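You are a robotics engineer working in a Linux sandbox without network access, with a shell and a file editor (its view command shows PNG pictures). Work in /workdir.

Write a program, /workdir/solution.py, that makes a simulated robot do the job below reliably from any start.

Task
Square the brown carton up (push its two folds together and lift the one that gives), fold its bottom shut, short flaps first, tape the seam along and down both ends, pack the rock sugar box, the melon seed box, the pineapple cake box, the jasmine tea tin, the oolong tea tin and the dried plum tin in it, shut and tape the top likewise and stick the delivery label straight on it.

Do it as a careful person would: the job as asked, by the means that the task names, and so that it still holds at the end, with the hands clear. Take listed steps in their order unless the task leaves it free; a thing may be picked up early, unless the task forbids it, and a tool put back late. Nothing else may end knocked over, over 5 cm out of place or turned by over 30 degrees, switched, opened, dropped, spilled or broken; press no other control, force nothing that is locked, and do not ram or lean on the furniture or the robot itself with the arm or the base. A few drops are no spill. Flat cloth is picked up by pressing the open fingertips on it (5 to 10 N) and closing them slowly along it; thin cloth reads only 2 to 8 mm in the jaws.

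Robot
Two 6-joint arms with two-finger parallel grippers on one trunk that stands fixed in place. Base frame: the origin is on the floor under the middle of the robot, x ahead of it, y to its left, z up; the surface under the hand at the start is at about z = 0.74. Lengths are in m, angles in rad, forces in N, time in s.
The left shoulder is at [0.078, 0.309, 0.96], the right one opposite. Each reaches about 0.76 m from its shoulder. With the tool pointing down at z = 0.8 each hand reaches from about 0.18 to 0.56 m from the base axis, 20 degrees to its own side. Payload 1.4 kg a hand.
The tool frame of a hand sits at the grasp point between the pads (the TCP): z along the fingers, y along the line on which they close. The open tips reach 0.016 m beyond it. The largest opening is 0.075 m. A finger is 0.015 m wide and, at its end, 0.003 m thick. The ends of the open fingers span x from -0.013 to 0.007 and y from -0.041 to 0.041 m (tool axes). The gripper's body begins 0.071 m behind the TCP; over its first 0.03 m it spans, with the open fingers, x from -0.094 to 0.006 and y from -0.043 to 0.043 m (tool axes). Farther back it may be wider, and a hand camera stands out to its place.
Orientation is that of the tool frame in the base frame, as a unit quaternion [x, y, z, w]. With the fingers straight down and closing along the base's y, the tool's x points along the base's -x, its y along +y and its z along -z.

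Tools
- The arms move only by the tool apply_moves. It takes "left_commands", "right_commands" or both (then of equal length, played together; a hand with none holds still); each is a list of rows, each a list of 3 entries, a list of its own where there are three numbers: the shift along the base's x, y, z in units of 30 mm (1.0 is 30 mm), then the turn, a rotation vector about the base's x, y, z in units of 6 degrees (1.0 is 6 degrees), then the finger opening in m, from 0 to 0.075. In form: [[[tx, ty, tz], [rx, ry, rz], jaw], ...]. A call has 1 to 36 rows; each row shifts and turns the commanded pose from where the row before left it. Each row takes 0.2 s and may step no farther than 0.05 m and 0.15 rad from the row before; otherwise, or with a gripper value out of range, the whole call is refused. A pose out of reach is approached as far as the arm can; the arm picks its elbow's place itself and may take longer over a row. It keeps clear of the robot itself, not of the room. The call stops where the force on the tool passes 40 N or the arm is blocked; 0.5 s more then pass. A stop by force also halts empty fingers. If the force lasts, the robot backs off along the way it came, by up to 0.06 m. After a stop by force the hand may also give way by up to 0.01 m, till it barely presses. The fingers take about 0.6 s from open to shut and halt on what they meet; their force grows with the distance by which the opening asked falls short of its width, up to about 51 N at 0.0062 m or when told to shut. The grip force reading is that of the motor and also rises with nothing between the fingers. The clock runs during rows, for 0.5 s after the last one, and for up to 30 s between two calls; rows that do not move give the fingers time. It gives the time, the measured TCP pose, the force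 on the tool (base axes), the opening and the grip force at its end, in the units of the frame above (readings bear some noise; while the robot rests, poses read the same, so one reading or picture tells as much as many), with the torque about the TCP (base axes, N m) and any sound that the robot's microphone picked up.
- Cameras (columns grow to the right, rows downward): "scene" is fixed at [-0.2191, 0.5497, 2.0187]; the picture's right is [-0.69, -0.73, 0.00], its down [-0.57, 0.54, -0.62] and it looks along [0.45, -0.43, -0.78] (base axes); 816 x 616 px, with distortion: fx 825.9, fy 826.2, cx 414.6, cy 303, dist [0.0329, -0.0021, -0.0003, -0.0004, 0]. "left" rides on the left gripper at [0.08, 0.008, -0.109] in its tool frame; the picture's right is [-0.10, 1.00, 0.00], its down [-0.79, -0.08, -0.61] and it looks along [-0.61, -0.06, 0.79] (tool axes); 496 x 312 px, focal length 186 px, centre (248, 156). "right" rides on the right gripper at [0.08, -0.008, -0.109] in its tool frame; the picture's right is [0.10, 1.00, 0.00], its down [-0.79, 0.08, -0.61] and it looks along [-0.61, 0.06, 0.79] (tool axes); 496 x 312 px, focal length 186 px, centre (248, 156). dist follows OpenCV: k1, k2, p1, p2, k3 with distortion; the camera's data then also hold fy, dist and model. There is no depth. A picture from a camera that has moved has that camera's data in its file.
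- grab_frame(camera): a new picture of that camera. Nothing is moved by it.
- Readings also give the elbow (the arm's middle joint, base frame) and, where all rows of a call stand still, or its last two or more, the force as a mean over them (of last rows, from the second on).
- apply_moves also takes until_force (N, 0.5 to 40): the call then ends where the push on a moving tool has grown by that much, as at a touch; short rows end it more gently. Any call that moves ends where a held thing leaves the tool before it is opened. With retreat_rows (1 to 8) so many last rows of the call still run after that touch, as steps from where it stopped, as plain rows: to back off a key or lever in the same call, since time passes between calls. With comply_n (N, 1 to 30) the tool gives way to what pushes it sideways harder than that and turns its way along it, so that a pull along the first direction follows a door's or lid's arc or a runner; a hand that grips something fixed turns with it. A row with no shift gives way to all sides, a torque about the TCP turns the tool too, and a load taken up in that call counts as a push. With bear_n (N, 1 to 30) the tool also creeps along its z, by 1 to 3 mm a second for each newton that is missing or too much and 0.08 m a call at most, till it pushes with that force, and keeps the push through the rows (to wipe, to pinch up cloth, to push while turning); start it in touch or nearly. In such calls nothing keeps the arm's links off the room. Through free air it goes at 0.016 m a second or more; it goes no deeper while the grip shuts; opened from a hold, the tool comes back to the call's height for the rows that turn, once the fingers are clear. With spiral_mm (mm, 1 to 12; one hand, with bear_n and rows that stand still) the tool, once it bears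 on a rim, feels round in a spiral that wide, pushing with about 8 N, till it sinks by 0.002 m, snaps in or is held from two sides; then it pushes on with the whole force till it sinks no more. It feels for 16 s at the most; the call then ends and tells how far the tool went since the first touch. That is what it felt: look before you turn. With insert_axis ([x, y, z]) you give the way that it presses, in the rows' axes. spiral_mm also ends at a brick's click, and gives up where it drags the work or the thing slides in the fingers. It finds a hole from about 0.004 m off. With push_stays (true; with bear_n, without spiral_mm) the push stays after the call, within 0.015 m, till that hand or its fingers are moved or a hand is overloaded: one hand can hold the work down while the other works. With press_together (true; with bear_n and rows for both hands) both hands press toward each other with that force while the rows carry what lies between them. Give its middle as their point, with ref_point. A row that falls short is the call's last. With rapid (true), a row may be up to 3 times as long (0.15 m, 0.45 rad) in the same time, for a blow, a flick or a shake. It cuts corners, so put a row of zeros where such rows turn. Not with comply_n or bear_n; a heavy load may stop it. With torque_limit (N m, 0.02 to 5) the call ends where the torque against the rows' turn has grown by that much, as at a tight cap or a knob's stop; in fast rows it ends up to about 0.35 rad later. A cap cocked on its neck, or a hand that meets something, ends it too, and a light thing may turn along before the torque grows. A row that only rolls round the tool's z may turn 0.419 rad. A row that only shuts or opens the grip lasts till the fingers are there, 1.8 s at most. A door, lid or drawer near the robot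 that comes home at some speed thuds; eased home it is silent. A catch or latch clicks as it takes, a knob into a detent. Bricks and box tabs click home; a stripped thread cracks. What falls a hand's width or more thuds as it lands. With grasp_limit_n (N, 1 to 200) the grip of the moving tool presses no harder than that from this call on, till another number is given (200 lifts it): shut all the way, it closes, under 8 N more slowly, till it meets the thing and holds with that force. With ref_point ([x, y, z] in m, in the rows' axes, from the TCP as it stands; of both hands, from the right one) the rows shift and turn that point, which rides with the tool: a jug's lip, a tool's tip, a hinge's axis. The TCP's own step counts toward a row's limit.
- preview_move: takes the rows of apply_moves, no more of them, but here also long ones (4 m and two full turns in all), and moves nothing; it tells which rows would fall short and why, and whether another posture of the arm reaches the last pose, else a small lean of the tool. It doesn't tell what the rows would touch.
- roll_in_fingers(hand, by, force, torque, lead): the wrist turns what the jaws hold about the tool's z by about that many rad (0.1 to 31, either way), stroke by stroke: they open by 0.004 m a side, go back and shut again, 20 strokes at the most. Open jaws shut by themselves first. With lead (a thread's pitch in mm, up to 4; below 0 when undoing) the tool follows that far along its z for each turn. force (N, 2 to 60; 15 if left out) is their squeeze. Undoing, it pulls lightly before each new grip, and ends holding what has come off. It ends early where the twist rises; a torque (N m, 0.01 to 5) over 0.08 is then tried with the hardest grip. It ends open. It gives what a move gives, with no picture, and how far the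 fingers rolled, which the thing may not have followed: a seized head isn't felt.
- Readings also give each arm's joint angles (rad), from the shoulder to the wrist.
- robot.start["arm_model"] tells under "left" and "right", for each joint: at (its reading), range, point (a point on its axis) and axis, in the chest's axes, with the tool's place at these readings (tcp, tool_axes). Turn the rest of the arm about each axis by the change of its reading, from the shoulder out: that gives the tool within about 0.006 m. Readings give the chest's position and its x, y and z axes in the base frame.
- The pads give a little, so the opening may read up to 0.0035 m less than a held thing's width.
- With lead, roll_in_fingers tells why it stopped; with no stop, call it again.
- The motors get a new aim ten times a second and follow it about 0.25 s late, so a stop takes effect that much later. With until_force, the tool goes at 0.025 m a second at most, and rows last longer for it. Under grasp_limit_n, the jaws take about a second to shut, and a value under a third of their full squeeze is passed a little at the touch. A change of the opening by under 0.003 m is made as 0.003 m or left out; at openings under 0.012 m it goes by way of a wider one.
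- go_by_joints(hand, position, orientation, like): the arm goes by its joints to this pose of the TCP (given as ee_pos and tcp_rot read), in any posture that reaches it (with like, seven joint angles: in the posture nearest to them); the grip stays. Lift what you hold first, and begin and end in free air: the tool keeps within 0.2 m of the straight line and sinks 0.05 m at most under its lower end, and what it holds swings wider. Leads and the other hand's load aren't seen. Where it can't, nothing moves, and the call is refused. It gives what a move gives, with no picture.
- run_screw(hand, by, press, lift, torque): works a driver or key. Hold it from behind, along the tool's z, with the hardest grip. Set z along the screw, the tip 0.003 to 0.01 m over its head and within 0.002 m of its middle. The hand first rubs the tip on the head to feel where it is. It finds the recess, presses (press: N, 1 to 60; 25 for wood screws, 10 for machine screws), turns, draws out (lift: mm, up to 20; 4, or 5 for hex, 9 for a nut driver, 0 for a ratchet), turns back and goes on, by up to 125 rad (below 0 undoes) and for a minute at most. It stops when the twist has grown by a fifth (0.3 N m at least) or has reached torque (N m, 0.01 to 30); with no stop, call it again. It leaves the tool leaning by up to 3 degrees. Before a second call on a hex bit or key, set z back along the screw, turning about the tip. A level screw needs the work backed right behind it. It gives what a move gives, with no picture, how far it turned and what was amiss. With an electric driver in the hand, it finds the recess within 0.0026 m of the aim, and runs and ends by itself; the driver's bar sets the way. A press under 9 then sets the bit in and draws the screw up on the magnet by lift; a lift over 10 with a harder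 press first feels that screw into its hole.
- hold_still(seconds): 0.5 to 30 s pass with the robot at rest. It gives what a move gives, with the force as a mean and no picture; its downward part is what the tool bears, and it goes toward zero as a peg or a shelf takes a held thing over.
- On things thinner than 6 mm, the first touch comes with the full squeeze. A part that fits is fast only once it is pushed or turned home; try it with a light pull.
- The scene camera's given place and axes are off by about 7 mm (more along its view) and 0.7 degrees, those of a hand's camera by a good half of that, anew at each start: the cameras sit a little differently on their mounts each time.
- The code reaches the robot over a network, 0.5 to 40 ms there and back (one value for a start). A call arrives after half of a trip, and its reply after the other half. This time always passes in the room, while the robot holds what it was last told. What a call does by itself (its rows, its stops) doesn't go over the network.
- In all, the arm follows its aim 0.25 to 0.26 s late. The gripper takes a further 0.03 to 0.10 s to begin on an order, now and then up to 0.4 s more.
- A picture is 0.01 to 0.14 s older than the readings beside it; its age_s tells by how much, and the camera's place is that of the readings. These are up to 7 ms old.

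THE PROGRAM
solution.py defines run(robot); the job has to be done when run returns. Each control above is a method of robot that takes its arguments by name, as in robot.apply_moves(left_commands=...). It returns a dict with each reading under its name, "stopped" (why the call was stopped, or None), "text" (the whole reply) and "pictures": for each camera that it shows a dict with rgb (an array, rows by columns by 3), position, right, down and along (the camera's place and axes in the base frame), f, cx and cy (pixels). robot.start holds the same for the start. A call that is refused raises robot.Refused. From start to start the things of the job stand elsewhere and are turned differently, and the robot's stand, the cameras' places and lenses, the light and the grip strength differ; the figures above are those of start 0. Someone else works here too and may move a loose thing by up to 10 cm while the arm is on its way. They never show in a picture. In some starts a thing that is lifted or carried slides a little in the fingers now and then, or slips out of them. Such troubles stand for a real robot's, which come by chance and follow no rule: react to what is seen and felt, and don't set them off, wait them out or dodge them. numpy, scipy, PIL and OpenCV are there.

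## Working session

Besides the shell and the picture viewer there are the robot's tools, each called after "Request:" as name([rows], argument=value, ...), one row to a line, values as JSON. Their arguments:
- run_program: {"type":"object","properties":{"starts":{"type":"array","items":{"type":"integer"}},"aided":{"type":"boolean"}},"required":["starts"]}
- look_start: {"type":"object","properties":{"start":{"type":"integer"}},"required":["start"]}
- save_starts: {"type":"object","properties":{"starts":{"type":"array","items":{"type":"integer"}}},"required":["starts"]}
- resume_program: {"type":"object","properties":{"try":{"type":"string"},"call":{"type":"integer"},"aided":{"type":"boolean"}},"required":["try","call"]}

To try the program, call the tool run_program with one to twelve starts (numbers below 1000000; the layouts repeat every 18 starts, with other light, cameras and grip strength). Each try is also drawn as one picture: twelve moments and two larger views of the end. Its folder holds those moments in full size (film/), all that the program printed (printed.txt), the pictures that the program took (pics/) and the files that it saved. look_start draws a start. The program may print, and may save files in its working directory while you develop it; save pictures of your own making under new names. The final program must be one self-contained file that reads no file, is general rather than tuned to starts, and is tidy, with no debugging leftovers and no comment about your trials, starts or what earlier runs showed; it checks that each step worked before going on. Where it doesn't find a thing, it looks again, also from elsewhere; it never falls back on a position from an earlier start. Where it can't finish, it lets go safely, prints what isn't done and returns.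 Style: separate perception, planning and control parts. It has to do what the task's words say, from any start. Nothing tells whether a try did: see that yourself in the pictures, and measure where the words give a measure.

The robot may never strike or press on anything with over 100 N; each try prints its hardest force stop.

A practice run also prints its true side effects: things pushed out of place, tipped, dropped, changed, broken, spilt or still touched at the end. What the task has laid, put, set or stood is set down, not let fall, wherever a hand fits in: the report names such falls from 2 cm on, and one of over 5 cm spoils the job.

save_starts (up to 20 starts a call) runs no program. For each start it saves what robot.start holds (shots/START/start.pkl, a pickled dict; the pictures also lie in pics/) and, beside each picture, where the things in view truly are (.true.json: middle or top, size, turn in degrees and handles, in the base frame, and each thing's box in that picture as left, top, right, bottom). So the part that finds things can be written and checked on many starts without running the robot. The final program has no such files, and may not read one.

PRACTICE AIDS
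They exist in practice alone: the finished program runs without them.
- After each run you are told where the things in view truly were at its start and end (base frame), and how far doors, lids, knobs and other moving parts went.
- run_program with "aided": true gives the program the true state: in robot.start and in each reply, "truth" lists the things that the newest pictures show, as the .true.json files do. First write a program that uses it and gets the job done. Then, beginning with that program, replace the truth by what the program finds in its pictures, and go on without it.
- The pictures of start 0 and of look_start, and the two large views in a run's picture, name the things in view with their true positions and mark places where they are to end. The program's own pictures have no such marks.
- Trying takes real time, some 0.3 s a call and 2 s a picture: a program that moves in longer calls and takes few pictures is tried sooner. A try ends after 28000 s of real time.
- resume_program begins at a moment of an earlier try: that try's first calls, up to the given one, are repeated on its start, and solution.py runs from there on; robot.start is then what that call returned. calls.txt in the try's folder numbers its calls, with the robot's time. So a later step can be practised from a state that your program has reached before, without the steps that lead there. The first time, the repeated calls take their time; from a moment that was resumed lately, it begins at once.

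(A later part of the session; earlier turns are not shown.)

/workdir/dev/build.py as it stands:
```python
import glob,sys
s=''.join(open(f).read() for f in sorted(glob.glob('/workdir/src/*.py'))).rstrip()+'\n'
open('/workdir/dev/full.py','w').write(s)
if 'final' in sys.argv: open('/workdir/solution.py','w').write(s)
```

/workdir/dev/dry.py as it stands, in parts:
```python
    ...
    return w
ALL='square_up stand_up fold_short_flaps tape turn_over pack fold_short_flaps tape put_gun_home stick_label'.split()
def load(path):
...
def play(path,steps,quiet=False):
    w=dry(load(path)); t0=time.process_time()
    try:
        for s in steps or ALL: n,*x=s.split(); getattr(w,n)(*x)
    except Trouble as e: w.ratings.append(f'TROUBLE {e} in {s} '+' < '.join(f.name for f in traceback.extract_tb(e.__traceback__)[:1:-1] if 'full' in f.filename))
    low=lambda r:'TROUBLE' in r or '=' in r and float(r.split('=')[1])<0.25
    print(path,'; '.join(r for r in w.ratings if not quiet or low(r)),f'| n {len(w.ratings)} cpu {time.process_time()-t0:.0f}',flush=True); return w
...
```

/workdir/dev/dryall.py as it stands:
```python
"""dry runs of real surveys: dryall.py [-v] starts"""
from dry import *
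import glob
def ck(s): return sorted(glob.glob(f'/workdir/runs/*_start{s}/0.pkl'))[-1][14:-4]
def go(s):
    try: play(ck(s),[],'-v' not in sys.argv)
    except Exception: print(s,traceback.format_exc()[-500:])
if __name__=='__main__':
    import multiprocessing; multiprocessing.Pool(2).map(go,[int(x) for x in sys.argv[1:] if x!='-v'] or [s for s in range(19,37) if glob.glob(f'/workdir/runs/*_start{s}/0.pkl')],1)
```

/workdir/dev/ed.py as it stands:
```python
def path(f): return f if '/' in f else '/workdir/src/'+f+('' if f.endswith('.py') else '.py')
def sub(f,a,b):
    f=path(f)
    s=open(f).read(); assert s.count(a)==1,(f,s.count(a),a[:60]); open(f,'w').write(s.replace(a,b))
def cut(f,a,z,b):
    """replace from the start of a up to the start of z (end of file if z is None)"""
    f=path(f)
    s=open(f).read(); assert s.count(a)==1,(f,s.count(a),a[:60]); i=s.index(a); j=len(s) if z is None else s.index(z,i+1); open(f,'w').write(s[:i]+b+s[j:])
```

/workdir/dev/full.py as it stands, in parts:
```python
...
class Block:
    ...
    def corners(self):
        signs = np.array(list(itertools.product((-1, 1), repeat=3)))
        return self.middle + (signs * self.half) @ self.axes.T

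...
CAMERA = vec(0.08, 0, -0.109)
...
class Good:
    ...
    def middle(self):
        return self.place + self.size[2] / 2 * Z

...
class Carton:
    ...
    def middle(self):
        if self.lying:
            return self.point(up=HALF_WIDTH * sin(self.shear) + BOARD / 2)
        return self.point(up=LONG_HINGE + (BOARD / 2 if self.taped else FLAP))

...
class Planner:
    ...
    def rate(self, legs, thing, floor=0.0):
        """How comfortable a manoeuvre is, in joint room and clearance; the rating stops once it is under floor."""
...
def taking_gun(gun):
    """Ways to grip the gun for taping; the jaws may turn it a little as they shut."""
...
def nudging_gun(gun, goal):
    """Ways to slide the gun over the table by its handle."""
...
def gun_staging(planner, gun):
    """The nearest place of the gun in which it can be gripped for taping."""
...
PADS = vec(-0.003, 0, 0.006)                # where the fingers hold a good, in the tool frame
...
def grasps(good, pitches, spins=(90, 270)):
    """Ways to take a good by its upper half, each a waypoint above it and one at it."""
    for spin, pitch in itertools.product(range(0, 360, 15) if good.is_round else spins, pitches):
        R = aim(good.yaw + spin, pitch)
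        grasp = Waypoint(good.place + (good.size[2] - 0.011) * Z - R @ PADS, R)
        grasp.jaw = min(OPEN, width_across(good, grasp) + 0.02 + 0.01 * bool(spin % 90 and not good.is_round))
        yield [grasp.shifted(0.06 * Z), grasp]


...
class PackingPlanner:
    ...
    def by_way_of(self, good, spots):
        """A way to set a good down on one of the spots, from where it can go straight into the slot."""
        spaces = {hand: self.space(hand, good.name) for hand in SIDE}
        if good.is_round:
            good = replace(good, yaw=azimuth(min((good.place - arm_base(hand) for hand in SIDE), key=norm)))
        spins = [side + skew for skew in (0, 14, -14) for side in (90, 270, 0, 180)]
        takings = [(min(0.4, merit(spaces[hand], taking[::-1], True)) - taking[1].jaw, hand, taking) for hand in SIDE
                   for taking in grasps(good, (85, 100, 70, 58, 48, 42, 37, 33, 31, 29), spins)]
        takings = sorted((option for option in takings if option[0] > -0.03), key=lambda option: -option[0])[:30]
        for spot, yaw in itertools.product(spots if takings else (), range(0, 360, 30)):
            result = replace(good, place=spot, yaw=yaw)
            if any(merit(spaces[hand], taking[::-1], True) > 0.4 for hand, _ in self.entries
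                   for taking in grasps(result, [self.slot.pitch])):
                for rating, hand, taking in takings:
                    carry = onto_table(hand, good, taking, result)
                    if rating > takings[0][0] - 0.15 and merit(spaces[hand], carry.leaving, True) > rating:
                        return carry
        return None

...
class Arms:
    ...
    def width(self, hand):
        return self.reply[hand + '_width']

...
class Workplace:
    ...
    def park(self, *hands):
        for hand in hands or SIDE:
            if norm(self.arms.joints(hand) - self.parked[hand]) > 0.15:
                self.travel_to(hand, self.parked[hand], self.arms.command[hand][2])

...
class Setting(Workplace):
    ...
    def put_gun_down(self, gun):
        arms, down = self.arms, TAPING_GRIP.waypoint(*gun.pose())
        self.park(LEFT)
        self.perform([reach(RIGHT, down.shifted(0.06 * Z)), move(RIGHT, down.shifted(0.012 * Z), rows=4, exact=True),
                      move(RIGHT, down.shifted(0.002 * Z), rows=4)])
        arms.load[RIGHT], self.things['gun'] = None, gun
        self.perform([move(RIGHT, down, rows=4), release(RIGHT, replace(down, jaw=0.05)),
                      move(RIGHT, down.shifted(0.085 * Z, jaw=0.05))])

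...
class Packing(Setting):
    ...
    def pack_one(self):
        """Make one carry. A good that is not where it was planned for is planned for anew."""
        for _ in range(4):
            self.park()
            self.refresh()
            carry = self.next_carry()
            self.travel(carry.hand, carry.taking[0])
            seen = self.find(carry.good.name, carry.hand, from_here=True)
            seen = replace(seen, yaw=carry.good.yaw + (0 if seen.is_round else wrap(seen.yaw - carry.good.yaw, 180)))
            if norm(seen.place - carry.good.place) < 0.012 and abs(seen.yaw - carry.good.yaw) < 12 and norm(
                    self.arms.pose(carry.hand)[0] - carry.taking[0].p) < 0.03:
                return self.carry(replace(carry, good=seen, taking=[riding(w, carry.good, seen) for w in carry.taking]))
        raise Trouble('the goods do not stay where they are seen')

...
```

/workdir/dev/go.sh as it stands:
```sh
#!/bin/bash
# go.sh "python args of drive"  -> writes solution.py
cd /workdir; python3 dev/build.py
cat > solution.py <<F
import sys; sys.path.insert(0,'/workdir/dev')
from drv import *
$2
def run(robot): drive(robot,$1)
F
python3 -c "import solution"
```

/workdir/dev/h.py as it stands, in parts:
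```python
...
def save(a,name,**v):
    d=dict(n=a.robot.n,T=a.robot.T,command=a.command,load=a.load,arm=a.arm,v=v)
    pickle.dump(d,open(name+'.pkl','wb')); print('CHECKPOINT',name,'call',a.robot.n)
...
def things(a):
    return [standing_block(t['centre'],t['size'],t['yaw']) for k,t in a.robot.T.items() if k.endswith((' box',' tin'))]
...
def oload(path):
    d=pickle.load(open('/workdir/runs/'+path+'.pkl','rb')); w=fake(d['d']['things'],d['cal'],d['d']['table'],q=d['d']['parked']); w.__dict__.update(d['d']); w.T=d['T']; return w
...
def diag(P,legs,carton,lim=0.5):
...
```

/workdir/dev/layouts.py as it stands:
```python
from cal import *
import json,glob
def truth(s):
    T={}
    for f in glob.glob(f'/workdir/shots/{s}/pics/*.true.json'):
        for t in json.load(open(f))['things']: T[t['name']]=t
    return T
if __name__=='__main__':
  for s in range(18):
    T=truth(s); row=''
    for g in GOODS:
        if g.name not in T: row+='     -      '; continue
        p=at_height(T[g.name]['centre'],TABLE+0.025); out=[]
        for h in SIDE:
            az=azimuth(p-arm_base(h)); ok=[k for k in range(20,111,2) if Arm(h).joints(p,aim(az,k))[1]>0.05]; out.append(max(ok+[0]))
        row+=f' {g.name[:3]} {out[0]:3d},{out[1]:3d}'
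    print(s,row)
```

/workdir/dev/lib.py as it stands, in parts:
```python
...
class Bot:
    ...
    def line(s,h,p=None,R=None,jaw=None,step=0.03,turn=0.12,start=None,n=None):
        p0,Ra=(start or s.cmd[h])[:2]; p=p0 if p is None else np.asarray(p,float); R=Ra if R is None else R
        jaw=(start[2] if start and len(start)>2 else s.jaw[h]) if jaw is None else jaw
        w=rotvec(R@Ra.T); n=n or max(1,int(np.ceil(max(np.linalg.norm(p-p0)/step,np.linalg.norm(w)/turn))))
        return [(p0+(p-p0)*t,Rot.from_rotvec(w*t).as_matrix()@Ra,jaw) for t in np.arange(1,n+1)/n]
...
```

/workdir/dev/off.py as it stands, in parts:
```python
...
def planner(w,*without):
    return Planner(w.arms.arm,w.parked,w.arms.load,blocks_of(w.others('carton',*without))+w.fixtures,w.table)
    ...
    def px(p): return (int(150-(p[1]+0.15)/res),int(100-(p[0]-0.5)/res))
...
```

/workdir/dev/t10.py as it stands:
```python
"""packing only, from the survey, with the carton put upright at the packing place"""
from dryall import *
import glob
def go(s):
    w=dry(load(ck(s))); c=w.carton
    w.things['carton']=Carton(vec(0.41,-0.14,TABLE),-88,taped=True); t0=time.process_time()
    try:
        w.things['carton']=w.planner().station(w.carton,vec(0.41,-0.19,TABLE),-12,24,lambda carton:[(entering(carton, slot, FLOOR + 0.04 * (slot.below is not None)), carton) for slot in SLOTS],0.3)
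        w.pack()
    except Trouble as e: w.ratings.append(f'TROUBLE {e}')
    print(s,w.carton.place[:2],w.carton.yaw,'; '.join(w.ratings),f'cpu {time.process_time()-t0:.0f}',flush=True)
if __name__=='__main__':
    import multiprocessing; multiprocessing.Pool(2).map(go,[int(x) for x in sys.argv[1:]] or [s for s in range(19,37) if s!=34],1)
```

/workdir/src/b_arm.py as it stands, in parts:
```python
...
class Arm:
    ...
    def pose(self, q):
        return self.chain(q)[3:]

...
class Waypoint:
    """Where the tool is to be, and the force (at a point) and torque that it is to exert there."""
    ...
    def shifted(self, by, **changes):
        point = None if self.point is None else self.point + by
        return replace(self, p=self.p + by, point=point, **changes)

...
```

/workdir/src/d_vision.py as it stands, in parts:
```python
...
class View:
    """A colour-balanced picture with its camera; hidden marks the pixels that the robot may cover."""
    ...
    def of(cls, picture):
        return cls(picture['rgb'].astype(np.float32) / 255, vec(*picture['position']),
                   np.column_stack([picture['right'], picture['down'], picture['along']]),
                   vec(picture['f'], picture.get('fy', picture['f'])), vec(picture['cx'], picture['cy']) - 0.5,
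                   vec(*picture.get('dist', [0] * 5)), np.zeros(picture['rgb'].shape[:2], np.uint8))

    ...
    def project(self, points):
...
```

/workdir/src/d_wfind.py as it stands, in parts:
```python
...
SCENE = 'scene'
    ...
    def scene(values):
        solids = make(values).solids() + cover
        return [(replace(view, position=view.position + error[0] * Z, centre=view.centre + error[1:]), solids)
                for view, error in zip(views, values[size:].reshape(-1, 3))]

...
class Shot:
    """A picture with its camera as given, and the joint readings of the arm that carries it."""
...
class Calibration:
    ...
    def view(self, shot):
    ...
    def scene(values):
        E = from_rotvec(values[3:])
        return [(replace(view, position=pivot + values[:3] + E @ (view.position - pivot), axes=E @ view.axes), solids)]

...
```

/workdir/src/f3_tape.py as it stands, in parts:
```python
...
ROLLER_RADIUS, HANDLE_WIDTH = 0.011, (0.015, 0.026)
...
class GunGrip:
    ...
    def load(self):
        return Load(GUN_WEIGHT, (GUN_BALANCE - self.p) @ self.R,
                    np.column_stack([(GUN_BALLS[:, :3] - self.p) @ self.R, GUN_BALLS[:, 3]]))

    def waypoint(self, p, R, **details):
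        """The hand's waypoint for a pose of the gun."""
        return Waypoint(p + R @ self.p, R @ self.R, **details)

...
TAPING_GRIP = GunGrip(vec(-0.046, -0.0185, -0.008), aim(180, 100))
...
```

```bash
cd /workdir/dev; export OMP_NUM_THREADS=1; cat > e1.py <<'E'
from ed import *
sub('f5_goods','''        grasp = Waypoint(good.place + (good.size[2] - 0.011) * Z - R @ PADS, R)
''','''        depth = min(0.011, good.size[2] + (R @ (CAMERA - PADS))[2] - 0.014)
        grasp = Waypoint(good.place + (good.size[2] - depth) * Z - R @ PADS, R)
''')
sub('f5_goods','''        yield [grasp.shifted(0.06 * Z), grasp]''','''        if depth > 0.004:
            yield [grasp.shifted(0.06 * Z), grasp]''')
sub('f5_goods','''    """Ways to take a good by its upper half, each a waypoint above it and one at it."""''','''    """Ways to take a good by its upper half, each a waypoint above it and one at it.

    At a low pitch the hand's camera comes near the table, and the fingers don't get as deep.
    """''')
sub('f5_goods','37, 33, 31, 29)','37, 33, 30, 27)')
E
python3 e1.py; python3 build.py;  python3 t10.py 24 30
```

```text
24 [ 0.405 -0.195] -12.0 r jasmine>; r dried>; r rock>; l melon; r melon>; l pineapple; r pineapple>; l oolong; r oolong> cpu 16
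30 [ 0.45 -0.24] -6.0 l jasmine; r jasmine>; l oolong; r oolong>; l rock; r rock>; l melon; r melon>; r pineapple>; l dried; r dried> cpu 16
```

Request:
resume_program(try="080_start24", call=33, aided=true)

```text
start 24: the program ran to its end; ended at 135 s after 44 calls; force stops 0; side effects: none; picture: runs/093_start24/film.png
truly, at the start (base frame, m): brown carton middle [0.45, -0.204, 0.742], turned -71.0 degrees; rock sugar box middle [0.365, 0.137, 0.758], turned -10.0 degrees; brown carton inside top [0.408, -0.219, 0.818], turned -71.0 degrees; melon seed box middle [0.485, 0.147, 0.759], turned 136.0 degrees; pineapple cake box middle [0.649, 0.107, 0.755], turned -103.0 degrees; jasmine tea tin middle [0.415, 0.01, 0.76], turned 158.0 degrees; oolong tea tin middle [0.76, 0.069, 0.76], turned -36.0 degrees; dried plum tin middle [0.538, -0.003, 0.757], turned 33.0 degrees; delivery label middle [0.656, -0.058, 0.815], turned -97.0 degrees; brown carton left bottom flap middle [0.358, -0.198, 0.748], turned to 0.0 degrees (shut 90.0, open 0.0); brown carton front bottom flap middle [0.366, -0.233, 0.742], turned to 0.0 degrees (shut 90.0, open 0.0); brown carton left wall middle [0.439, -0.171, 0.748], turned to 2.0 degrees (shut 90.0, open 0.0); brown carton back bottom flap middle [0.414, -0.375, 0.751], turned to 0.0 degrees (shut 90.0, open 0.0); brown carton left top flap middle [0.519, -0.144, 0.748], turned to 0.0 degrees (shut 90.0, open 0.0); brown carton front top flap middle [0.534, -0.176, 0.742], turned to 0.0 degrees (shut 90.0, open 0.0); brown carton back wall middle [0.498, -0.346, 0.751], turned to 178.0 degrees (shut 90.0, open 0.0)
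truly, at the end (base frame, m): rock sugar box middle [0.365, 0.137, 0.758], turned -10.0 degrees; brown carton inside top [0.408, -0.219, 0.818], turned -71.0 degrees; melon seed box middle [0.485, 0.147, 0.759], turned 136.0 degrees; pineapple cake box middle [0.441, 0.082, 0.755], turned 172.0 degrees; jasmine tea tin middle [0.415, 0.01, 0.76], turned 158.0 degrees; oolong tea tin middle [0.362, 0.059, 0.76], turned -17.0 degrees; dried plum tin middle [0.538, -0.003, 0.757], turned 33.0 degrees; delivery label middle [0.656, -0.058, 0.815], turned -97.0 degrees
truly, parts that move: brown carton left bottom flap turns from 90 (shut) to 0 (open) degrees: 0 at the start, 0 to 0 on the way, 0 at the end; brown carton front bottom flap turns from 90 (shut) to 0 (open) degrees: 0 at the start, 0 to 0 on the way, 0 at the end; brown carton left wall turns from 90 (shut) to 0 (open) degrees: 2 at the start, 2 to 2 on the way, 2 at the end; brown carton back bottom flap turns from 90 (shut) to 0 (open) degrees: 0 at the start, 0 to 0 on the way, 0 at the end; brown carton left top flap turns from 90 (shut) to 0 (open) degrees: 0 at the start, 0 to 0 on the way, 0 at the end; brown carton front top flap turns from 90 (shut) to 0 (open) degrees: 0 at the start, 0 to 0 on the way, 0 at the end; brown carton back wall turns from 90 (shut) to 0 (open) degrees: 178 at the start, 178 to 178 on the way, 178 at the end; brown carton back top flap turns from 90 (shut) to 0 (open) degrees: 0 at the start, 0 to 0 on the way, 0 at the end
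pineapple cake box pitch 58.0 [0.44 0.08 0.74]
call 54 {'pineapple': ([0.441, 0.082, 0.755], 0), 'oolong': ([0.76, 0.069, 0.76], 0)}
oolong tea tin pitch 27.0 [0.36 0.06 0.74]
call 75 {'pineapple': ([0.441, 0.082, 0.755], 0), 'oolong': ([0.362, 0.059, 0.76], 0)}
exp  call 77 cpu 4 [ 450 -204  742] y-71 t0 sh2 B 0 -1 0 0 T 0 -1 0 0
DONE recovered at []
```

Request:
resume_program(try="087_start30", call=33, aided=true)

```text
start 30: the program ran to its end; ended at 203 s after 63 calls; force stops 0; side effects: none; picture: runs/094_start30/film.png
truly, at the start (base frame, m): brown carton middle [0.5, -0.048, 0.742], turned -85.0 degrees; rock sugar box middle [0.392, 0.276, 0.758], turned 57.0 degrees; brown carton inside top [0.455, -0.052, 0.818], turned -85.0 degrees; melon seed box middle [0.502, 0.233, 0.759], turned 36.0 degrees; pineapple cake box middle [0.499, 0.132, 0.755], turned -41.0 degrees; jasmine tea tin middle [0.632, 0.176, 0.76], turned -52.0 degrees; oolong tea tin middle [0.77, 0.181, 0.76], turned 44.0 degrees; dried plum tin middle [0.687, 0.261, 0.757], turned -84.0 degrees; delivery label middle [0.74, 0.023, 0.815], turned -88.0 degrees; brown carton front bottom flap middle [0.411, -0.055, 0.742], turned to 0.0 degrees (shut 90.0, open 0.0); brown carton left bottom flap middle [0.412, -0.02, 0.748], turned to 0.0 degrees (shut 90.0, open 0.0); brown carton back bottom flap middle [0.423, -0.205, 0.751], turned to 0.0 degrees (shut 90.0, open 0.0); brown carton left wall middle [0.497, -0.013, 0.748], turned to 2.0 degrees (shut 90.0, open 0.0); brown carton back wall middle [0.512, -0.198, 0.751], turned to 178.0 degrees (shut 90.0, open 0.0); brown carton left top flap middle [0.582, -0.006, 0.748], turned to 0.0 degrees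 (shut 90.0, open 0.0); brown carton front top flap middle [0.588, -0.041, 0.742], turned to 0.0 degrees (shut 90.0, open 0.0)
truly, at the end (base frame, m): brown carton middle [0.5, -0.048, 0.742], turned -85.0 degrees; rock sugar box middle [0.392, 0.276, 0.758], turned 57.0 degrees; brown carton inside top [0.455, -0.052, 0.818], turned -85.0 degrees; melon seed box middle [0.502, 0.233, 0.759], turned 36.0 degrees; pineapple cake box middle [0.499, 0.132, 0.755], turned -41.0 degrees; jasmine tea tin middle [0.417, 0.1, 0.76], turned -40.0 degrees; oolong tea tin middle [0.77, 0.181, 0.76], turned 44.0 degrees; dried plum tin middle [0.687, 0.261, 0.757], turned -84.0 degrees; delivery label middle [0.74, 0.023, 0.815], turned -88.0 degrees; label feeder middle [0.766, 0.024, 0.777], turned -88.0 degrees; brown carton left top flap middle [0.582, -0.006, 0.748], turned to 0.0 degrees (shut 90.0, open 0.0); brown carton front top flap middle [0.588, -0.041, 0.742], turned to 0.0 degrees (shut 90.0, open 0.0); brown carton left wall middle [0.497, -0.013, 0.748], turned to 2.0 degrees (shut 90.0, open 0.0); brown carton left bottom flap middle [0.412, -0.02, 0.748], turned to 0.0 degrees (shut 90.0, open 0.0); brown carton front bottom flap middle [0.411, -0.055, 0.742], turned to 0.0 degrees (shut 90.0, open 0.0); brown carton back top flap middle [0.6, -0.191, 0.751], turned to 0.0 degrees (shut 90.0, open 0.0)
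truly, parts that move: brown carton front bottom flap turns from 90 (shut) to 0 (open) degrees: 0 at the start, 0 to 0 on the way, 0 at the end; brown carton left bottom flap turns from 90 (shut) to 0 (open) degrees: 0 at the start, 0 to 0 on the way, 0 at the end; brown carton back bottom flap turns from 90 (shut) to 0 (open) degrees: 0 at the start, 0 to 0 on the way, 0 at the end; brown carton left wall turns from 90 (shut) to 0 (open) degrees: 2 at the start, 2 to 2 on the way, 2 at the end; brown carton back wall turns from 90 (shut) to 0 (open) degrees: 178 at the start, 178 to 178 on the way, 178 at the end; brown carton left top flap turns from 90 (shut) to 0 (open) degrees: 0 at the start, 0 to 0 on the way, 0 at the end; brown carton front top flap turns from 90 (shut) to 0 (open) degrees: 0 at the start, 0 to 0 on the way, 0 at the end; brown carton back top flap turns from 90 (shut) to 0 (open) degrees: 0 at the start, 0 to 0 on the way, 0 at the end
jasmine tea tin pitch 58.0 [0.42 0.1  0.74]
call 52 {'pineapple': ([0.499, 0.132, 0.755], 0), 'oolong': ([0.77, 0.181, 0.76], 0)}
oolong tea tin pitch 27.0 [0.38 0.16 0.74]
oolong tea tin pitch 27.0 [0.38 0.16 0.74]
oolong tea tin pitch 27.0 [0.38 0.16 0.74]
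oolong tea tin pitch 27.0 [0.38 0.16 0.74]
TROUBLE in exp the goods do not stay where they are seen | pack_one:2796 call 96 recovered at []
```

```bash
cd /workdir/dev; export OMP_NUM_THREADS=1; python3 - <<'E'
from ed import *
sub('j_pack','carry.taking[0].p) < 0.03','carry.taking[0].p) < 0.05')
E
cd ..; dev/go.sh "['tape'],'087_start{s}/3',tries=1,verbose=1"; cd dev; (nohup python3 dryall.py > /tmp/dryall.txt 2>&1 &) ; cat ../src/f2_flaps.py
```

```text
# ======================================================================================
# Planning: the flaps
# ======================================================================================

# A flap's angle, with the push on a short flap or the torque on a long one that takes it there.
SHORT_PUSH = [(0, 1), (10, 3), (20, 4), (30, 5), (45, 5), (60, 5), (75, 5), (92, 5), (110, 5), (125, 5), (135, 6)]
LONG_TWIST = [(0, 0), (10, 0.3), (20, 0.45), (35, 0.4), (50, 0.3), (65, 0.28), (75, 0.25)]


def on_flap(carton, side, waypoint, angle=None):
    """A waypoint that is given for an upright flap, turned with that flap."""
    hinge, way, _ = carton.hinge(side)
    return waypoint.turned(turn(way, -(carton.flaps[side] if angle is None else angle)), hinge)


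def bracing(carton, hand):
    """Ways to steady the carton by its near flap: the legs that take hold and those that let go."""
    for pitch, flip in itertools.product((50, 70, 35, 95), (0, 180)):
        along = SIDE[hand] * carton.along
        grasp = on_flap(carton, NEAR, Waypoint(carton.hinge(NEAR)[0] + 0.05 * Z - 0.06 * along,
                                               aim(azimuth(along), pitch, flip), 0.05))
        above = grasp.turned(turn(carton.along, 12), grasp.p).shifted(0.052 * Z - 0.02 * along)
        yield ([reach(hand, above), move(hand, grasp), pinch_card(hand, grasp),
                move(hand, replace(grasp, jaw=0, force=-3 * Z), rows=3)],
               [move(hand, replace(grasp, jaw=0), rows=2), release(hand, grasp), move(hand, above)])


def folding_short(carton, side, farthest):
    """Ways to push a short flap in with the hand on its side, near the wall that the other hand steadies."""
    square = replace(carton, shear=90)
    result = riding_wall(square, carton).with_flaps(**{side: 0.6 * farthest})
    for (take_hold, let_go), slant in itertools.product(bracing(carton, OTHER[side]), (20, 30, None)):
        def pushing(angle, push, lean=None, radius=0.06):
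            stance = riding_wall(replace(carton, shear=np.interp(angle, [0, 30], [carton.shear, 90])), carton)
            hinge, way, into = stance.hinge(side)
            out, onward = cos(angle) * Z + sin(angle) * into, cos(angle) * into - sin(angle) * Z
            aside = np.interp(angle, [30, 75], [0.04, 0]) if slant is None else np.interp(angle, [45, 75], [0.05, 0.026])
            tip = hinge + SIDE[side] * aside * way + radius * out - 0.005 * onward
            lean = np.interp(angle, [30, 60, 110], [30, 18, 4]) if lean is None else lean
            if slant is None:
                return fingertip(tip - 0.006 * onward, aim(azimuth(SIDE[side] * carton.along), 68 - 0.8 * lean), push * onward)
            return fingertip(tip, inward(side, carton.yaw, lean, slant - np.interp(angle, [40, 90], [0, 15])), push * onward)

        yield [*take_hold, reach(side, pushing(-30, 0, 30, 0.095)),
               move(side, pushing(-20, 0), after=result.with_flaps(**{side: farthest})),
               move(side, *(pushing(*stage) for stage in SHORT_PUSH if stage[0] <= farthest), rows=4, hold=7),
               move(side, *(pushing(angle, 0) for angle in (100, 70, 40) if angle < farthest),
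                    pushing(25, 0, 30, 0.1), rows=2, after=result),
               *let_go]


def riding_wall(carton, before):
    """The carton shifted so that its near wall is where it was before."""
    return replace(carton, place=carton.place + before.wall(NEAR)[0] - carton.wall(NEAR)[0])


def keeping_down(carton):
    """Ways for the right fingertip to keep the right flap down: the legs that press it, and the one that leaves it."""
    hinge, _, into = carton.hinge(RIGHT)
    first = min(carton.flaps[RIGHT], 75)
    for flip, pitch in ((0, 85), (180, 60), (0, 70), (180, 80)):
        def down(angle, push, up=0.0):
            return pressing(hinge - 0.036 * carton.across + 0.052 * (cos(angle) * Z + sin(angle) * into) + (0.002 + up) * Z,
                            aim(carton.yaw + flip, pitch), push)

        yield ([reach(RIGHT, down(first, 0, 0.075)),
                move(RIGHT, down(first, 0, 0.012), down((first + 95) / 2, 1.8), down(95, 3), rows=4,
                     after=carton.with_flaps(right=88))],
               [move(RIGHT, down(85, 0), down(first, 0, 0.075), rows=3)])


def folding_long(carton, side):
    """Ways to pinch a long flap at its left end and fold it; the hand lies so flat that it passes the other one.

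    The right flap is kept down while the first long flap goes over it.
    """
    hinge, way, _ = carton.hinge(side)
    aids = keeping_down(carton) if side == FAR else [([], [])]
    for (press, leave), pitch in itertools.product(aids, (6, 12, 0)):
        grasp = Waypoint(hinge - 0.095 * carton.along + 0.046 * Z, aim(carton.yaw, pitch), 0.04)

        def folded(angle, torque=0.0, push=3.0 if carton.taped else 5.0, jaw=0.0):
            return replace(on_flap(carton, side, grasp, angle), jaw=jaw, force=-push * Z, point=hinge, torque=-torque * way)

        def state(angle):
            return carton.with_flaps(**{side: angle, RIGHT: 88})

        taken, loose = on_flap(carton, side, grasp), folded(45, 0, 0, 0.025)
        stages = [stage for stage in LONG_TWIST if stage[0] >= min(carton.flaps[side] - 5, 75)]
        yield [reach(LEFT, taken.shifted(0.03 * Z - 0.06 * carton.along)),
               move(LEFT, taken.shifted(0.004 * Z - 0.045 * carton.along), exact=True), move(LEFT, taken, slack=0.012),
               pinch_card(LEFT, taken), *press,
               *(move(LEFT, folded(*stage), rows=4, hold=4 * (stage is stages[-1]), width=(0.0005, 0.008), slack=0.02,
                      after=state(stage[0])) for stage in stages),
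               move(LEFT, replace(loose, jaw=0), rows=6, after=state(45)), release(LEFT, loose),
               move(LEFT, loose.shifted(0.005 * Z - 0.05 * carton.along), loose.shifted(0.05 * Z - 0.06 * carton.along),
                    after=state(42)), *leave]
```

Request:
resume_program(try="087_start29", call=126, aided=true)

```text
start 29: the program ran to its end; ended at 501 s after 79 calls; force stops 0; side effects: none; picture: runs/095_start29/film.png
truly, at the start (base frame, m): brown carton middle [0.386, -0.183, 0.742], turned -104.0 degrees; rock sugar box middle [0.285, 0.217, 0.758], turned 1.0 degrees; brown carton inside top [0.343, -0.172, 0.818], turned -104.0 degrees; melon seed box middle [0.474, 0.027, 0.759], turned 14.0 degrees; pineapple cake box middle [0.512, 0.194, 0.755], turned -158.0 degrees; jasmine tea tin middle [0.353, 0.089, 0.76], turned 28.0 degrees; oolong tea tin middle [0.66, 0.014, 0.76], turned -2.0 degrees; dried plum tin middle [0.558, 0.087, 0.757], turned -28.0 degrees; delivery label middle [0.579, -0.09, 0.815], turned -90.0 degrees; brown carton left wall middle [0.395, -0.149, 0.748], turned to 2.0 degrees (shut 90.0, open 0.0); brown carton front bottom flap middle [0.3, -0.161, 0.742], turned to 0.0 degrees (shut 90.0, open 0.0); brown carton left bottom flap middle [0.312, -0.128, 0.748], turned to 0.0 degrees (shut 90.0, open 0.0); brown carton back wall middle [0.35, -0.328, 0.751], turned to 178.0 degrees (shut 90.0, open 0.0); brown carton back bottom flap middle [0.264, -0.307, 0.751], turned to 0.0 degrees (shut 90.0, open 0.0); brown carton left top flap middle [0.477, -0.169, 0.748], turned to 0.0 degrees (shut 90.0, open 0.0); brown carton front top flap middle [0.472, -0.204, 0.742],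 turned to 0.0 degrees (shut 90.0, open 0.0)
truly, at the end (base frame, m): brown carton middle [0.365, -0.209, 0.866], turned -45.0 degrees; rock sugar box middle [0.285, 0.217, 0.758], turned 1.0 degrees; brown carton inside top [0.419, -0.154, 0.911], turned -45.0 degrees; melon seed box middle [0.474, 0.027, 0.759], turned 14.0 degrees; pineapple cake box middle [0.512, 0.194, 0.755], turned -158.0 degrees; jasmine tea tin middle [0.353, 0.089, 0.76], turned 28.0 degrees; oolong tea tin middle [0.66, 0.014, 0.76], turned -2.0 degrees; dried plum tin middle [0.558, 0.087, 0.757], turned -28.0 degrees; delivery label middle [0.579, -0.09, 0.815], turned -90.0 degrees; red tape gun middle [0.426, -0.636, 0.769], turned 3.0 degrees; long post middle [0.369, -0.771, 0.827], turned 90.0 degrees; long post middle [0.419, -0.771, 0.827], turned 90.0 degrees; long post middle [0.469, -0.771, 0.827], turned 90.0 degrees; post block middle [0.394, -0.795, 0.755], turned -90.0 degrees; copper valve needle middle [0.319, -0.819, 0.805], turned 90.0 degrees; short post middle [0.369, -0.819, 0.791], turned 90.0 degrees
truly, parts that move: brown carton left wall turns from 90 (shut) to 0 (open) degrees: 2 at the start, 2 to 135 on the way, 89.3 at the end; brown carton front bottom flap turns from 90 (shut) to 0 (open) degrees: 0 at the start, -1.4 to 74.1 on the way, 41.2 at the end; brown carton left bottom flap turns from 90 (shut) to 0 (open) degrees: 0 at the start, 0 to 156.3 on the way, 93.7 at the end; brown carton back wall turns from 90 (shut) to 0 (open) degrees: 178 at the start, 45 to 178 on the way, 90.7 at the end; brown carton back bottom flap turns from 90 (shut) to 0 (open) degrees: 0 at the start, -0.4 to 76 on the way, 40.5 at the end; brown carton left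 top flap turns from 90 (shut) to 0 (open) degrees: 0 at the start, 0 to 0 on the way, -0 at the end; brown carton front top flap turns from 90 (shut) to 0 (open) degrees: 0 at the start, -1.7 to 1.3 on the way, -0.1 at the end; brown carton back top flap turns from 90 (shut) to 0 (open) degrees: 0 at the start, 0 to 2 on the way, 1 at the end
   5 [ 286 -165  866] y-93 t90 sh91 B 94 79 -1 -0 T -0 -0 -1 1 r e[-3  0  6] F[ 0  0 -6]
   6 [ 286 -165  866] y-93 t90 sh91 B 94 79 -1 -0 T -0 -0 -1 1 l e[1 0 0] F[-1 -1 -9]
   7 [ 286 -165  866] y-93 t90 sh91 B 94 79 -1 10 T -0 -0 -1 1 l e[1 0 1] F[-1  1 -6]
   8 [ 286 -165  866] y-93 t90 sh91 B 94 79 -1 20 T -0 -0 -1 1 l e[1 0 1] F[-1  0 -7]
   9 [ 286 -165  866] y-94 t90 sh92 B 94 79 -1 35 T -0 -0 -2 1 l e[1 1 2] F[ 0 -1 -5]
   10 [ 286 -165  866] y-94 t90 sh92 B 94 79 -0 50 T -0 -0 -1 1 l e[0 1 1] F[ 2 -1 -7]
   11 [ 286 -165  866] y-94 t90 sh92 B 94 79 -0 65 T -0 -0 -1 1 l e[1 1 1] F[-1 -1 -5]
   12 [ 286 -165  866] y-94 t90 sh92 B 94 79 -0 76 T -0 -0 -1 1 l e[0 1 0] F[ 1 -2 -6]
   13 [ 286 -165  866] y-94 t90 sh90 B 94 79 -0 47 T -0 -0 -1 1 l e[ 0 -2  2] F[ 0 -1  0]
   15 [ 286 -165  866] y-94 t90 sh90 B 94 79 -0 42 T -0 -0 -1 1 l e[-1 -2 -5] F[-1  0  0]
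   saw [ 285 -164  866] y-94 sh91 78 85 -2 42 | true [ 286 -165  866] y-94 t90 sh90 B 94 86 -0 42 T -0 -0 -1 1
   4 [ 285 -165  867] y-94 t90 sh90 B 94 86 -1 42 T -0 -0 -1 1 l e[-3  1 -1] F[ 1 -2 -5]
   5 [ 286 -166  866] y-94 t90 sh91 B 94 85 10 42 T -0 -0 -1 1 l e[-2  1 -2] F[ 0 -1 -5]
   6 [ 286 -166  866] y-94 t90 sh91 B 94 85 19 41 T -0 -0 -1 1 l e[-2  1 -2] F[ 0 -1 -8]
   7 [ 287 -166  866] y-94 t90 sh90 B 94 86 34 40 T -0 -0 -1 1 l e[-4 -1 -2] F[ 2 -2 -6]
   8 [ 287 -166  866] y-94 t90 sh90 B 94 87 49 40 T -0 -0 -1 1 l e[-2  0 -1] F[ 1  0 -4]
   9 [ 288 -166  866] y-94 t90 sh90 B 94 88 64 40 T -0 -0 -1 1 l e[-2  0  0] F[ 2 -1 -5]
   10 [ 288 -166  866] y-94 t90 sh90 B 94 89 74 40 T -0 -0 -1 1 l e[-2 -1  1] F[ 1 -1 -6]
   11 [ 291 -166  866] y-93 t90 sh89 B 94 87 45 40 T -0 -0 -1 1 l e[ 0 -1  0] F[ 0 -1  0]
   13 [ 291 -166  866] y-93 t90 sh89 B 94 87 41 40 T -0 -0 -1 1 l e[-1 -2 -5] F[0 0 0]
   saw [ 291 -165  866] y-94 sh90 75 86 40 41 | true [ 291 -166  866] y-93 t90 sh89 B 94 87 41 40 T -0 -0 -0 1
   3 [ 369 -211  866] y-44 t90 sh89 B 94 87 41 40 T -0 -0 -0 1 l e[ 3 -4  6] F[ 2 -3 -2] r e[1 0 6] F[-3  4 -2]
   saw [ 364 -206  866] y-45 sh89 65 88 40 40 | true [ 365 -209  866] y-45 t90 sh89 B 94 87 41 40 T -0 -0 -0 1
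   3 [ 365 -209  866] y-45 t90 sh89 B 94 87 41 40 T -0 -0 -0 1 r e[ 1 -1  1] F[1 0 2]
   at leg 0 of 15 [ 365 -209  866] y-45 t90 sh89 B 94 87 41 40 T -0 -0 -0 1 [-203. -272. -216.] 0.0
TROUBLE in tape stopped in row 4 (right hand): the held thing left the tool | by_joints:2300 < travel_to:2402 < travel:2405 < perform:2430 < manoeuvre:2446 < tape:2694 call 205 recovered at []
```

```bash
cd /workdir/dev; export OMP_NUM_THREADS=1; python3 - <<'E'
from ed import *
sub('i_setup','''        arms, down = self.arms, TAPING_GRIP.waypoint(*gun.pose())
        self.park(LEFT)
''','''        """Lay the gun back as it lay. If it has slipped out of the fingers, that is where to look for it."""
        arms, down = self.arms, TAPING_GRIP.waypoint(*gun.pose())
        if arms.width(RIGHT) < HANDLE_WIDTH[0] / 2:
            arms.load[RIGHT], self.things['gun'] = None, gun
            return
        self.park(LEFT)
''')
E
cat /tmp/dryall.txt | cut -c1-400; cat ../src/f3_tape.py
```

```text
080_start20/0  | n 40 cpu 39
080_start19/0  | n 39 cpu 40
080_start21/0 move carton@.44,-.22,-55=.2; TROUBLE no way to take the tape gun in tape gun_staging < take_gun | n 12 cpu 18
080_start23/0  | n 37 cpu 32
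080_start24/0 turn tape gun@.49,-.65,12=.2; turn tape gun@.48,-.61,24=.2 | n 38 cpu 72
080_start22/0 move carton@.45,-.22,-53=.2; TROUBLE no way to take the tape gun in tape gun_staging < take_gun | n 13 cpu 159
080_start25/0  | n 34 cpu 67
080_start27/0  | n 38 cpu 47
# ======================================================================================
# Planning: the tape gun
# ======================================================================================

GUN_WEIGHT, GUN_BALANCE = 4.3, vec(0.03, 0.005, 0)
GUN_BALLS = np.array([[*(GUN_ROLL + 0.026 * heading(a)), 0.03] for a in range(0, 360, 60)]
                     + [[u, -0.0185, 0, 0.016] for u in (-0.14, -0.115, -0.09)]
                     + [[0.105, -0.02, 0, 0.029], [0.128, -0.037, 0, 0.026]])
ROLLER_RADIUS, HANDLE_WIDTH = 0.011, (0.015, 0.026)


@dataclass
class GunGrip:
    """How the right hand holds the gun: the pose of the tool in the gun's frame."""
    p: np.ndarray
    R: np.ndarray

    def load(self):
        return Load(GUN_WEIGHT, (GUN_BALANCE - self.p) @ self.R,
                    np.column_stack([(GUN_BALLS[:, :3] - self.p) @ self.R, GUN_BALLS[:, 3]]))

    def waypoint(self, p, R, **details):
        """The hand's waypoint for a pose of the gun."""
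        return Waypoint(p + R @ self.p, R @ self.R, **details)

    def gun_pose(self, p, R):
        return p - R @ self.R.T @ self.p, R @ self.R.T

    def rolling(self, roller, onward, rise, force=NONE):
        """Waypoint for the roller's place, the level way that it goes and the handle's angle above that way."""
        head, side = -cos(rise) * onward - sin(rise) * Z, np.cross(Z, onward)
        R = np.column_stack([head, np.cross(side, head), side])
        return self.waypoint(roller - R @ GUN_ROLLER, R, force=force, point=roller)


# For taping, the hand's camera has to be on the side of the gun's head.
TAPING_GRIP = GunGrip(vec(-0.046, -0.0185, -0.008), aim(180, 100))


def taking_gun(gun):
    """Ways to grip the gun for taping; the jaws may turn it a little as they shut."""
    for spin in (0, 6, 12):
        grasp = TAPING_GRIP.waypoint(*gun.pose(), jaw=0.06)
        after = replace(gun, yaw=gun.yaw + spin, place=at_height(grasp.p + turn(Z, spin) @ (gun.place - grasp.p), TABLE))
        grasp = riding(grasp, gun, after)
        yield [reach(RIGHT, grasp.shifted(0.085 * Z)), move(RIGHT, grasp.shifted(0.012 * Z), exact=True),
               move(RIGHT, grasp, speed=0.03, exact=True),
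               move(RIGHT, replace(grasp, jaw=0), rows=5, width=HANDLE_WIDTH, after=after)]


def nudging_gun(gun, goal):
    """Ways to slide the gun over the table by its handle."""
    way = between(gun, goal)
    for pitch, hold in ((60, -0.058), (46, -0.055), (75, -0.085)):
        grasp = GunGrip(vec(hold, GUN_HANDLE[1], 0), aim(0, pitch)).waypoint(*gun.pose(), jaw=0.05)
        end = riding(grasp, gun, goal)
        yield [reach(RIGHT, grasp.shifted(0.08 * Z)), move(RIGHT, grasp, exact=True),
               move(RIGHT, replace(grasp, jaw=0), rows=4, width=HANDLE_WIDTH),
               move(RIGHT, *(replace(riding(grasp, gun, g), jaw=0, force=Z) for g in way), speed=0.05, rows=2, exact=True,
                    after=goal, swept=blocks_of(way[1:])),
               release(RIGHT, end), move(RIGHT, end.shifted(0.08 * Z))]


def gun_staging(planner, gun):
    """The nearest place of the gun in which it can be gripped for taping."""
    places = [replace(gun, place=gun.place + vec(x, y, 0), yaw=gun.yaw + spin) for spin in range(0, 91, 10)
              for x in np.arange(-0.12, 0.07, 0.03) for y in np.arange(-0.06, 0.1, 0.03)]
    places.sort(key=lambda place: norm(place.place - gun.place) + 0.002 * (place.yaw - gun.yaw))
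    for enough in (0.4, 0.15):
        for place in places:
            if planner.choose(taking_gun(place), place, enough)[0] and (place is places[0] or (
                    planner.table.room_at(place.place)[0] > 0.06 and planner.choose(nudging_gun(gun, place), gun, enough)[0])):
                return gun if place is places[0] else place
    raise Trouble('no way to take the tape gun')


def taping(carton, grip):
    """Ways to tape the seam from right to left, in three parts: up the right end, along the top and down the left end.

    The left hand holds the flaps shut and steadies the carton; each part ends with the tape still whole.
    """
    top, onward = carton.top() + 0.0008 * Z, -carton.along
    end = HALF_LENGTH + BOARD / 2 + ROLLER_RADIUS
    shut = carton.with_flaps(**SHUT)

    def roller(x, z, rise, forward=0.0, down=0.0):
        return grip.rolling(top + x * onward + z * Z, onward, rise, forward * onward - down * Z)

    for steady, swing, low in itertools.product((GRIPPING_PITCH, 40), (50, 35), (30, 38)):
        def flaps(z, push, jaw=0.05, against=0.0):
            pitch = GRIPPING_PITCH - np.interp(z, [0.02, 0.09], [0, 18])
            return fingertip(top + 0.05 * onward + z * Z, aim(carton.yaw, pitch), -push * Z - against * onward, jaw)

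        def edge(push, up=0.0):
            return pressing(top + 0.064 * carton.across + 0.02 * onward + up * Z, aim(carton.yaw - swing, 42), push)

        def brace(push, up=0.0, against=0.0):
            spot = pressing(top + 0.038 * carton.across + 0.03 * onward + up * Z, aim(carton.yaw - swing, steady - 200 * up), push)
            return replace(spot, force=spot.force + against * onward)

        firm = steady == GRIPPING_PITCH
        closing = [flaps(0.005, 0), flaps(0.005, 6)] if carton.is_shut() else [
            flaps(0.035, 3, 0.065, 0.4), flaps(0.02, 8, 0.05, 1)]
        yield [
            reach(RIGHT, roller(-end - 0.035, 0.03, 100)), move(RIGHT, roller(-end - 0.02, -0.05, 100), exact=True),
            reach(LEFT, flaps(0.09, 0, OPEN)),
            move(LEFT, flaps(0.047, 0, OPEN), *closing, flaps(0.005, 12), rows=4, slack=0.018, after=shut),
            both(*({LEFT: flaps(0.005, 12, 0.05, max(0, push - 2.5)), RIGHT: roller(-end, z, 100, push)} for z, push in (
                (-0.05, 0), (-0.05, 6), (-0.05, 6), (-0.032, 6), (-0.014, 6), (0.003, 6), (0.003, 1))), rows=4, sound='rip'),
            move(RIGHT, roller(-end, 0.026, 95), roller(-0.1, 0.023, 90), roller(-0.1, ROLLER_RADIUS, 85, 0, 7),
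                 *(roller(x, ROLLER_RADIUS, 80, 1, 7) for x in (-0.075, -0.05)), rows=4, sound='rip'),
            move(LEFT, flaps(0.007, 0), flaps(0.05, 0).shifted(0.03 * onward), rows=3),
            move(LEFT, edge(0, 0.04), edge(0), edge(7), rows=4),
            move(RIGHT, *(roller(x, ROLLER_RADIUS, 75, 1, 7) for x in (-0.025, 0, 0.025, 0.05, 0.075)),
                 roller(0.1, ROLLER_RADIUS, 60, 1, 7), rows=4, sound='rip'),
            move(RIGHT, roller(0.108, 0.014, 43, 0, 1), roller(end + 0.026, 0.018, low), roller(end + 0.024, -0.012, low),
                 rows=4),
            move(LEFT, edge(0), edge(0, 0.02), brace(0, 0.02), brace(0), brace(12), rows=3),
            both(*({LEFT: brace(12, 0, (1 + 1.5 * firm) * push / 5), RIGHT: roller(end, z, low, -push * (1 + 0.25 * firm))}
                   for z, push in ((-0.01, 2), (-0.01, 4.6), (-0.028, 4.6), (-0.046, 4.6), (-0.062, 4.6))), rows=4, sound='rip'),
            move(RIGHT, *(roller(end, -0.062, rise, -4) for rise in (44, 50, 55, 60)), rows=4),
            both({LEFT: brace(12), RIGHT: roller(end + 0.025, -0.055, 52)}, rows=4),
            move(LEFT, brace(0), brace(0, 0.04).shifted(0.025 * carton.across), rows=3)]
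```

```bash
cd /workdir/dev; export OMP_NUM_THREADS=1; cat > t9.py <<'E'
from dryall import *
import off,viz
ims=[]
for s in (21,22,24):
    w=play(ck(s),'square_up stand_up fold_short_flaps'.split(),True) if 0 else oload(ck(s))
    g=w.things['gun']; print(s,g.place,g.yaw)
    P=w.planner('gun','carton')
    for legs in taking_gun(g): print(' take',P.rate(legs,g,-9).round(2))
    for legs in nudging_gun(g,replace(g,place=g.place+vec(-0.01,0.01,0))): print(' nudge',round(P.rate(legs,g,-9),2)); diag(P,legs,g,0.4)
    try: st=gun_staging(P,g); print(' staging',st.place,st.yaw)
    except Trouble as e: print(e)
E
python3 t9.py 2>&1 | cut -c1-220; cat /tmp/dryall.txt | cut -c1-400 | tail -n +9
```

```text
21 [ 0.46 -0.64  0.74] 29.976998576172782
 take -1.68
 take -2.01
 take -2.3
 nudge -1.22
 leg 0 rightc -1.22 #0 block 15 [ 0.67 -0.8   0.89] ball 37/44
 leg 1 rightc -1.22 #0 block 15 [ 0.67 -0.8   0.89] ball 37/44
 leg 2 rightc -1.22 #0 block 15 [ 0.67 -0.8   0.89] ball 37/44
 leg 3 rightc -1.22 #0 block 10 [ 0.67 -0.8   0.89] ball 37/44
 leg 4 rightc -0.73 #0 block 15 [ 0.67 -0.8   0.89] ball 37/44
 leg 5 rightc -0.73 #0 block 15 [ 0.67 -0.8   0.89] ball 37/44
 nudge -2.28
 leg 0 rightc -2.28 #0 block 15 [ 0.67 -0.8   0.89] ball 37/44
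 leg 1 rightc -2.28 #0 block 15 [ 0.67 -0.8   0.89] ball 37/44
 leg 2 rightc -2.28 #0 block 15 [ 0.67 -0.8   0.89] ball 37/44
 leg 3 rightc -2.28 #0 block 10 [ 0.67 -0.8   0.89] ball 37/44
 leg 4 rightc -1.79 #0 block 15 [ 0.67 -0.8   0.89] ball 37/44
 leg 5 rightc -1.79 #0 block 15 [ 0.67 -0.8   0.89] ball 37/44
 nudge -0.71
 leg 0 rightq 0.15 #0 q [-48.  67.  28.  84.  78. -78.] aim [-48.  67.  28.  84.  78. -78.]
 leg 0 rightc -0.71 #0 block 15 [ 0.67 -0.8   0.89] ball 37/44
 leg 1 rightc -0.71 #0 block 15 [ 0.67 -0.8   0.89] ball 37/44
 leg 2 rightc -0.71 #0 block 15 [ 0.67 -0.8   0.89] ball 37/44
 leg 3 rightc -0.71 #0 block 10 [ 0.67 -0.8   0.89] ball 37/44
 leg 4 rightc -0.22 #0 block 15 [ 0.67 -0.8   0.89] ball 37/44
 leg 5 rightc -0.22 #0 block 15 [ 0.67 -0.8   0.89] ball 37/44
no way to take the tape gun
22 [ 0.512 -0.689  0.74 ] 24.922673139848595
Traceback (most recent call last):
  File "/workdir/dev/t9.py", line 8, in <module>
    for legs in taking_gun(g): print(' take',P.rate(legs,g,-9).round(2))
                                             ^^^^^^^^^^^^^^^^^^^^^^^
AttributeError: 'float' object has no attribute 'round'
```

```bash
cd /workdir/dev; export OMP_NUM_THREADS=1; sed -n '/^class TableMap/,/^def [a-z]/p' ../src/d_wfind.py ../src/d_vision.py | head -80; cat > t9.py <<'E'
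from dryall import *
import off,viz
ims=[]
for s in (21,22):
    w=oload(ck(s)); st=pickle.load(open(f'/workdir/shots/{s%18}/start.pkl','rb'))
    from PIL import Image
    import glob,json
    f=sorted(glob.glob(f'/workdir/runs/080_start{s}/pics/*scene.png'))[0]; im=np.array(Image.open(f).convert('RGB')); j=json.load(open(f[:-3]+'json')); j['rgb']=im
    v=w.eyes.calibration.view(Shot(SCENE,View.of(j),None))
    for b in w.fixtures:
        c=b.corners(); px=v.project(c).astype(int)
        for i in range(8):
            for k in range(i):
                if (np.abs(c[i]-c[k])>1e-4).sum()==1: cv2.line(im,tuple(px[i]),tuple(px[k]),(255,0,0),1)
    ims.append(im[:,100:816]); print(s,[(b.middle.round(2).tolist(),b.half.round(2).tolist()) for b in w.fixtures if b.middle[1]<-0.6])
Image.fromarray(np.hstack(ims)).save('/workdir/v/a.png')
E
python3 t9.py
```

```text
class TableMap:
    """Where the table is, and what stands on it apart from the known things."""
    LOW, CELL, SHAPE = vec(0.1, -0.95), 0.01, (85, 155)

    def __init__(self, views, things):
        cells = np.indices(self.SHAPE).reshape(2, -1).T
        spots = np.column_stack([self.LOW + self.CELL * cells, np.full(len(cells), TABLE)])
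        solids = solids_of(things)
        votes, seen = np.zeros(len(spots)), np.zeros(len(spots))
        for view in views:
            rays = spots - view.position
            clear = view.shows(spots) & (rays[:, 2] < -0.3 * np.linalg.norm(rays, axis=1))
            for solid in solids:
                clear[clear] = solid.reach_of_rays(view.position, rays[clear]) > 1
            rgb = view.sample(view.project(spots).reshape(*self.SHAPE, 2)).reshape(-1, 3)
            votes += clear * likeness(rgb, 'table') * (rgb.max(axis=1) < 0.68)
            seen += clear
        under = np.min([block.distance(spots) for block in blocks_of(things)], axis=0) < 0.025
        bare = ((votes > 0.45 * seen) | under).reshape(self.SHAPE).astype(np.uint8)
        bare = cv2.morphologyEx(bare, cv2.MORPH_OPEN, np.ones((4, 4), np.uint8))
        parts = cv2.connectedComponents(bare, connectivity=4)[1]
        top = parts == np.bincount(parts[under.reshape(self.SHAPE) & (parts > 0)]).argmax()
        self.top = cv2.fillConvexPoly(np.zeros_like(bare), cv2.convexHull(cv2.findNonZero(top.astype(np.uint8))), 1)
        taken = (seen.reshape(self.SHAPE) > 0) & (bare == 0) & (np.maximum.accumulate(
            cv2.erode(self.top, np.ones((7, 7), np.uint8)), axis=0) > 0)
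        self.taken = cv2.morphologyEx(taken.astype(np.uint8), cv2.MORPH_OPEN, np.ones((4, 4), np.uint8))
        self.room = cv2.distanceTransform(self.top, cv2.DIST_L2, 3) * self.CELL

    def room_at(self, points):
        """How far points are from the table's edge."""
        cells = np.rint((np.atleast_2d(points)[:, :2] - self.LOW) / self.CELL).astype(int)
        return self.room[tuple(np.clip(cells, 0, np.array(self.SHAPE) - 1).T)]

    def blocks(self, strip=6, height=0.3):
        """The unknown things, each reaching from its front to the far side of the table."""
        blocks = []
        for first in range(0, self.SHAPE[1] - strip, strip):
            rows = np.flatnonzero(self.taken[:, first:first + strip].sum(axis=1) >= strip / 2)
            if len(rows):
                front = self.LOW + self.CELL * vec(rows[0], first + strip / 2 - 0.5)
                blocks.append(standing_block(front + vec(0.3, 0), (0.6, strip * self.CELL, height)))
        return blocks


# ======================================================================================
# Perception: calibration
# ======================================================================================

@dataclass
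class Shot:
    """A picture with its camera as given, and the joint readings of the arm that carries it."""
    camera: str
    view: View
    joints: np.ndarray = None


class Calibration:
    """How the arms and the cameras truly stand: nine errors for each arm, then six for each camera."""
    SPREAD = np.concatenate([[0.015, 0.015, 0.015, 0.05, 0.04, 0.04, 0.004, 0.004, 0.004]] * 2
                            + [[0.004] * 3 + [0.005] * 3] * 2 + [[0.007, 0.007, 0.012] + [0.012] * 3])

    def __init__(self, values=np.zeros(len(SPREAD))):
        self.values = values
        self.arm = {LEFT: Arm(LEFT, values[:9]), RIGHT: Arm(RIGHT, values[9:18])}
        self.mount = dict(zip((LEFT, RIGHT, SCENE), values[18:].reshape(3, 6)))

    def view(self, shot):
        view, error = shot.view, self.mount[shot.camera]
        position, axes = view.position + view.axes @ error[:3], view.axes @ from_rotvec(error[3:])
        if shot.camera != SCENE:
            (p0, R0), (p, R) = ideal_pose(shot.camera, shot.joints), self.arm[shot.camera].pose(shot.joints)
            position, axes = p + R @ R0.T @ (position - p0), R @ R0.T @ axes
        return replace(view, position=position, axes=axes)


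def match_freely(view, solids, pivot):
21 [([0.62, -0.92, 0.89], [0.3, 0.03, 0.15]), ([0.67, -0.86, 0.89], [0.3, 0.03, 0.15]), ([0.67, -0.8, 0.89], [0.3, 0.03, 0.15]), ([1.13, -0.68, 0.89], [0.3, 0.03, 0.15]), ([1.0, -0.62, 0.89], [0.3, 0.03, 0.15])]
22 [([0.67, -0.92, 0.89], [0.3, 0.03, 0.15]), ([0.66, -0.86, 0.89], [0.3, 0.03, 0.15]), ([1.17, -0.8, 0.89], [0.3, 0.03, 0.15]), ([1.03, -0.74, 0.89], [0.3, 0.03, 0.15]), ([1.05, -0.68, 0.89], [0.3, 0.03, 0.15]), ([1.04, -0.62, 0.89], [0.3, 0.03, 0.15])]
```

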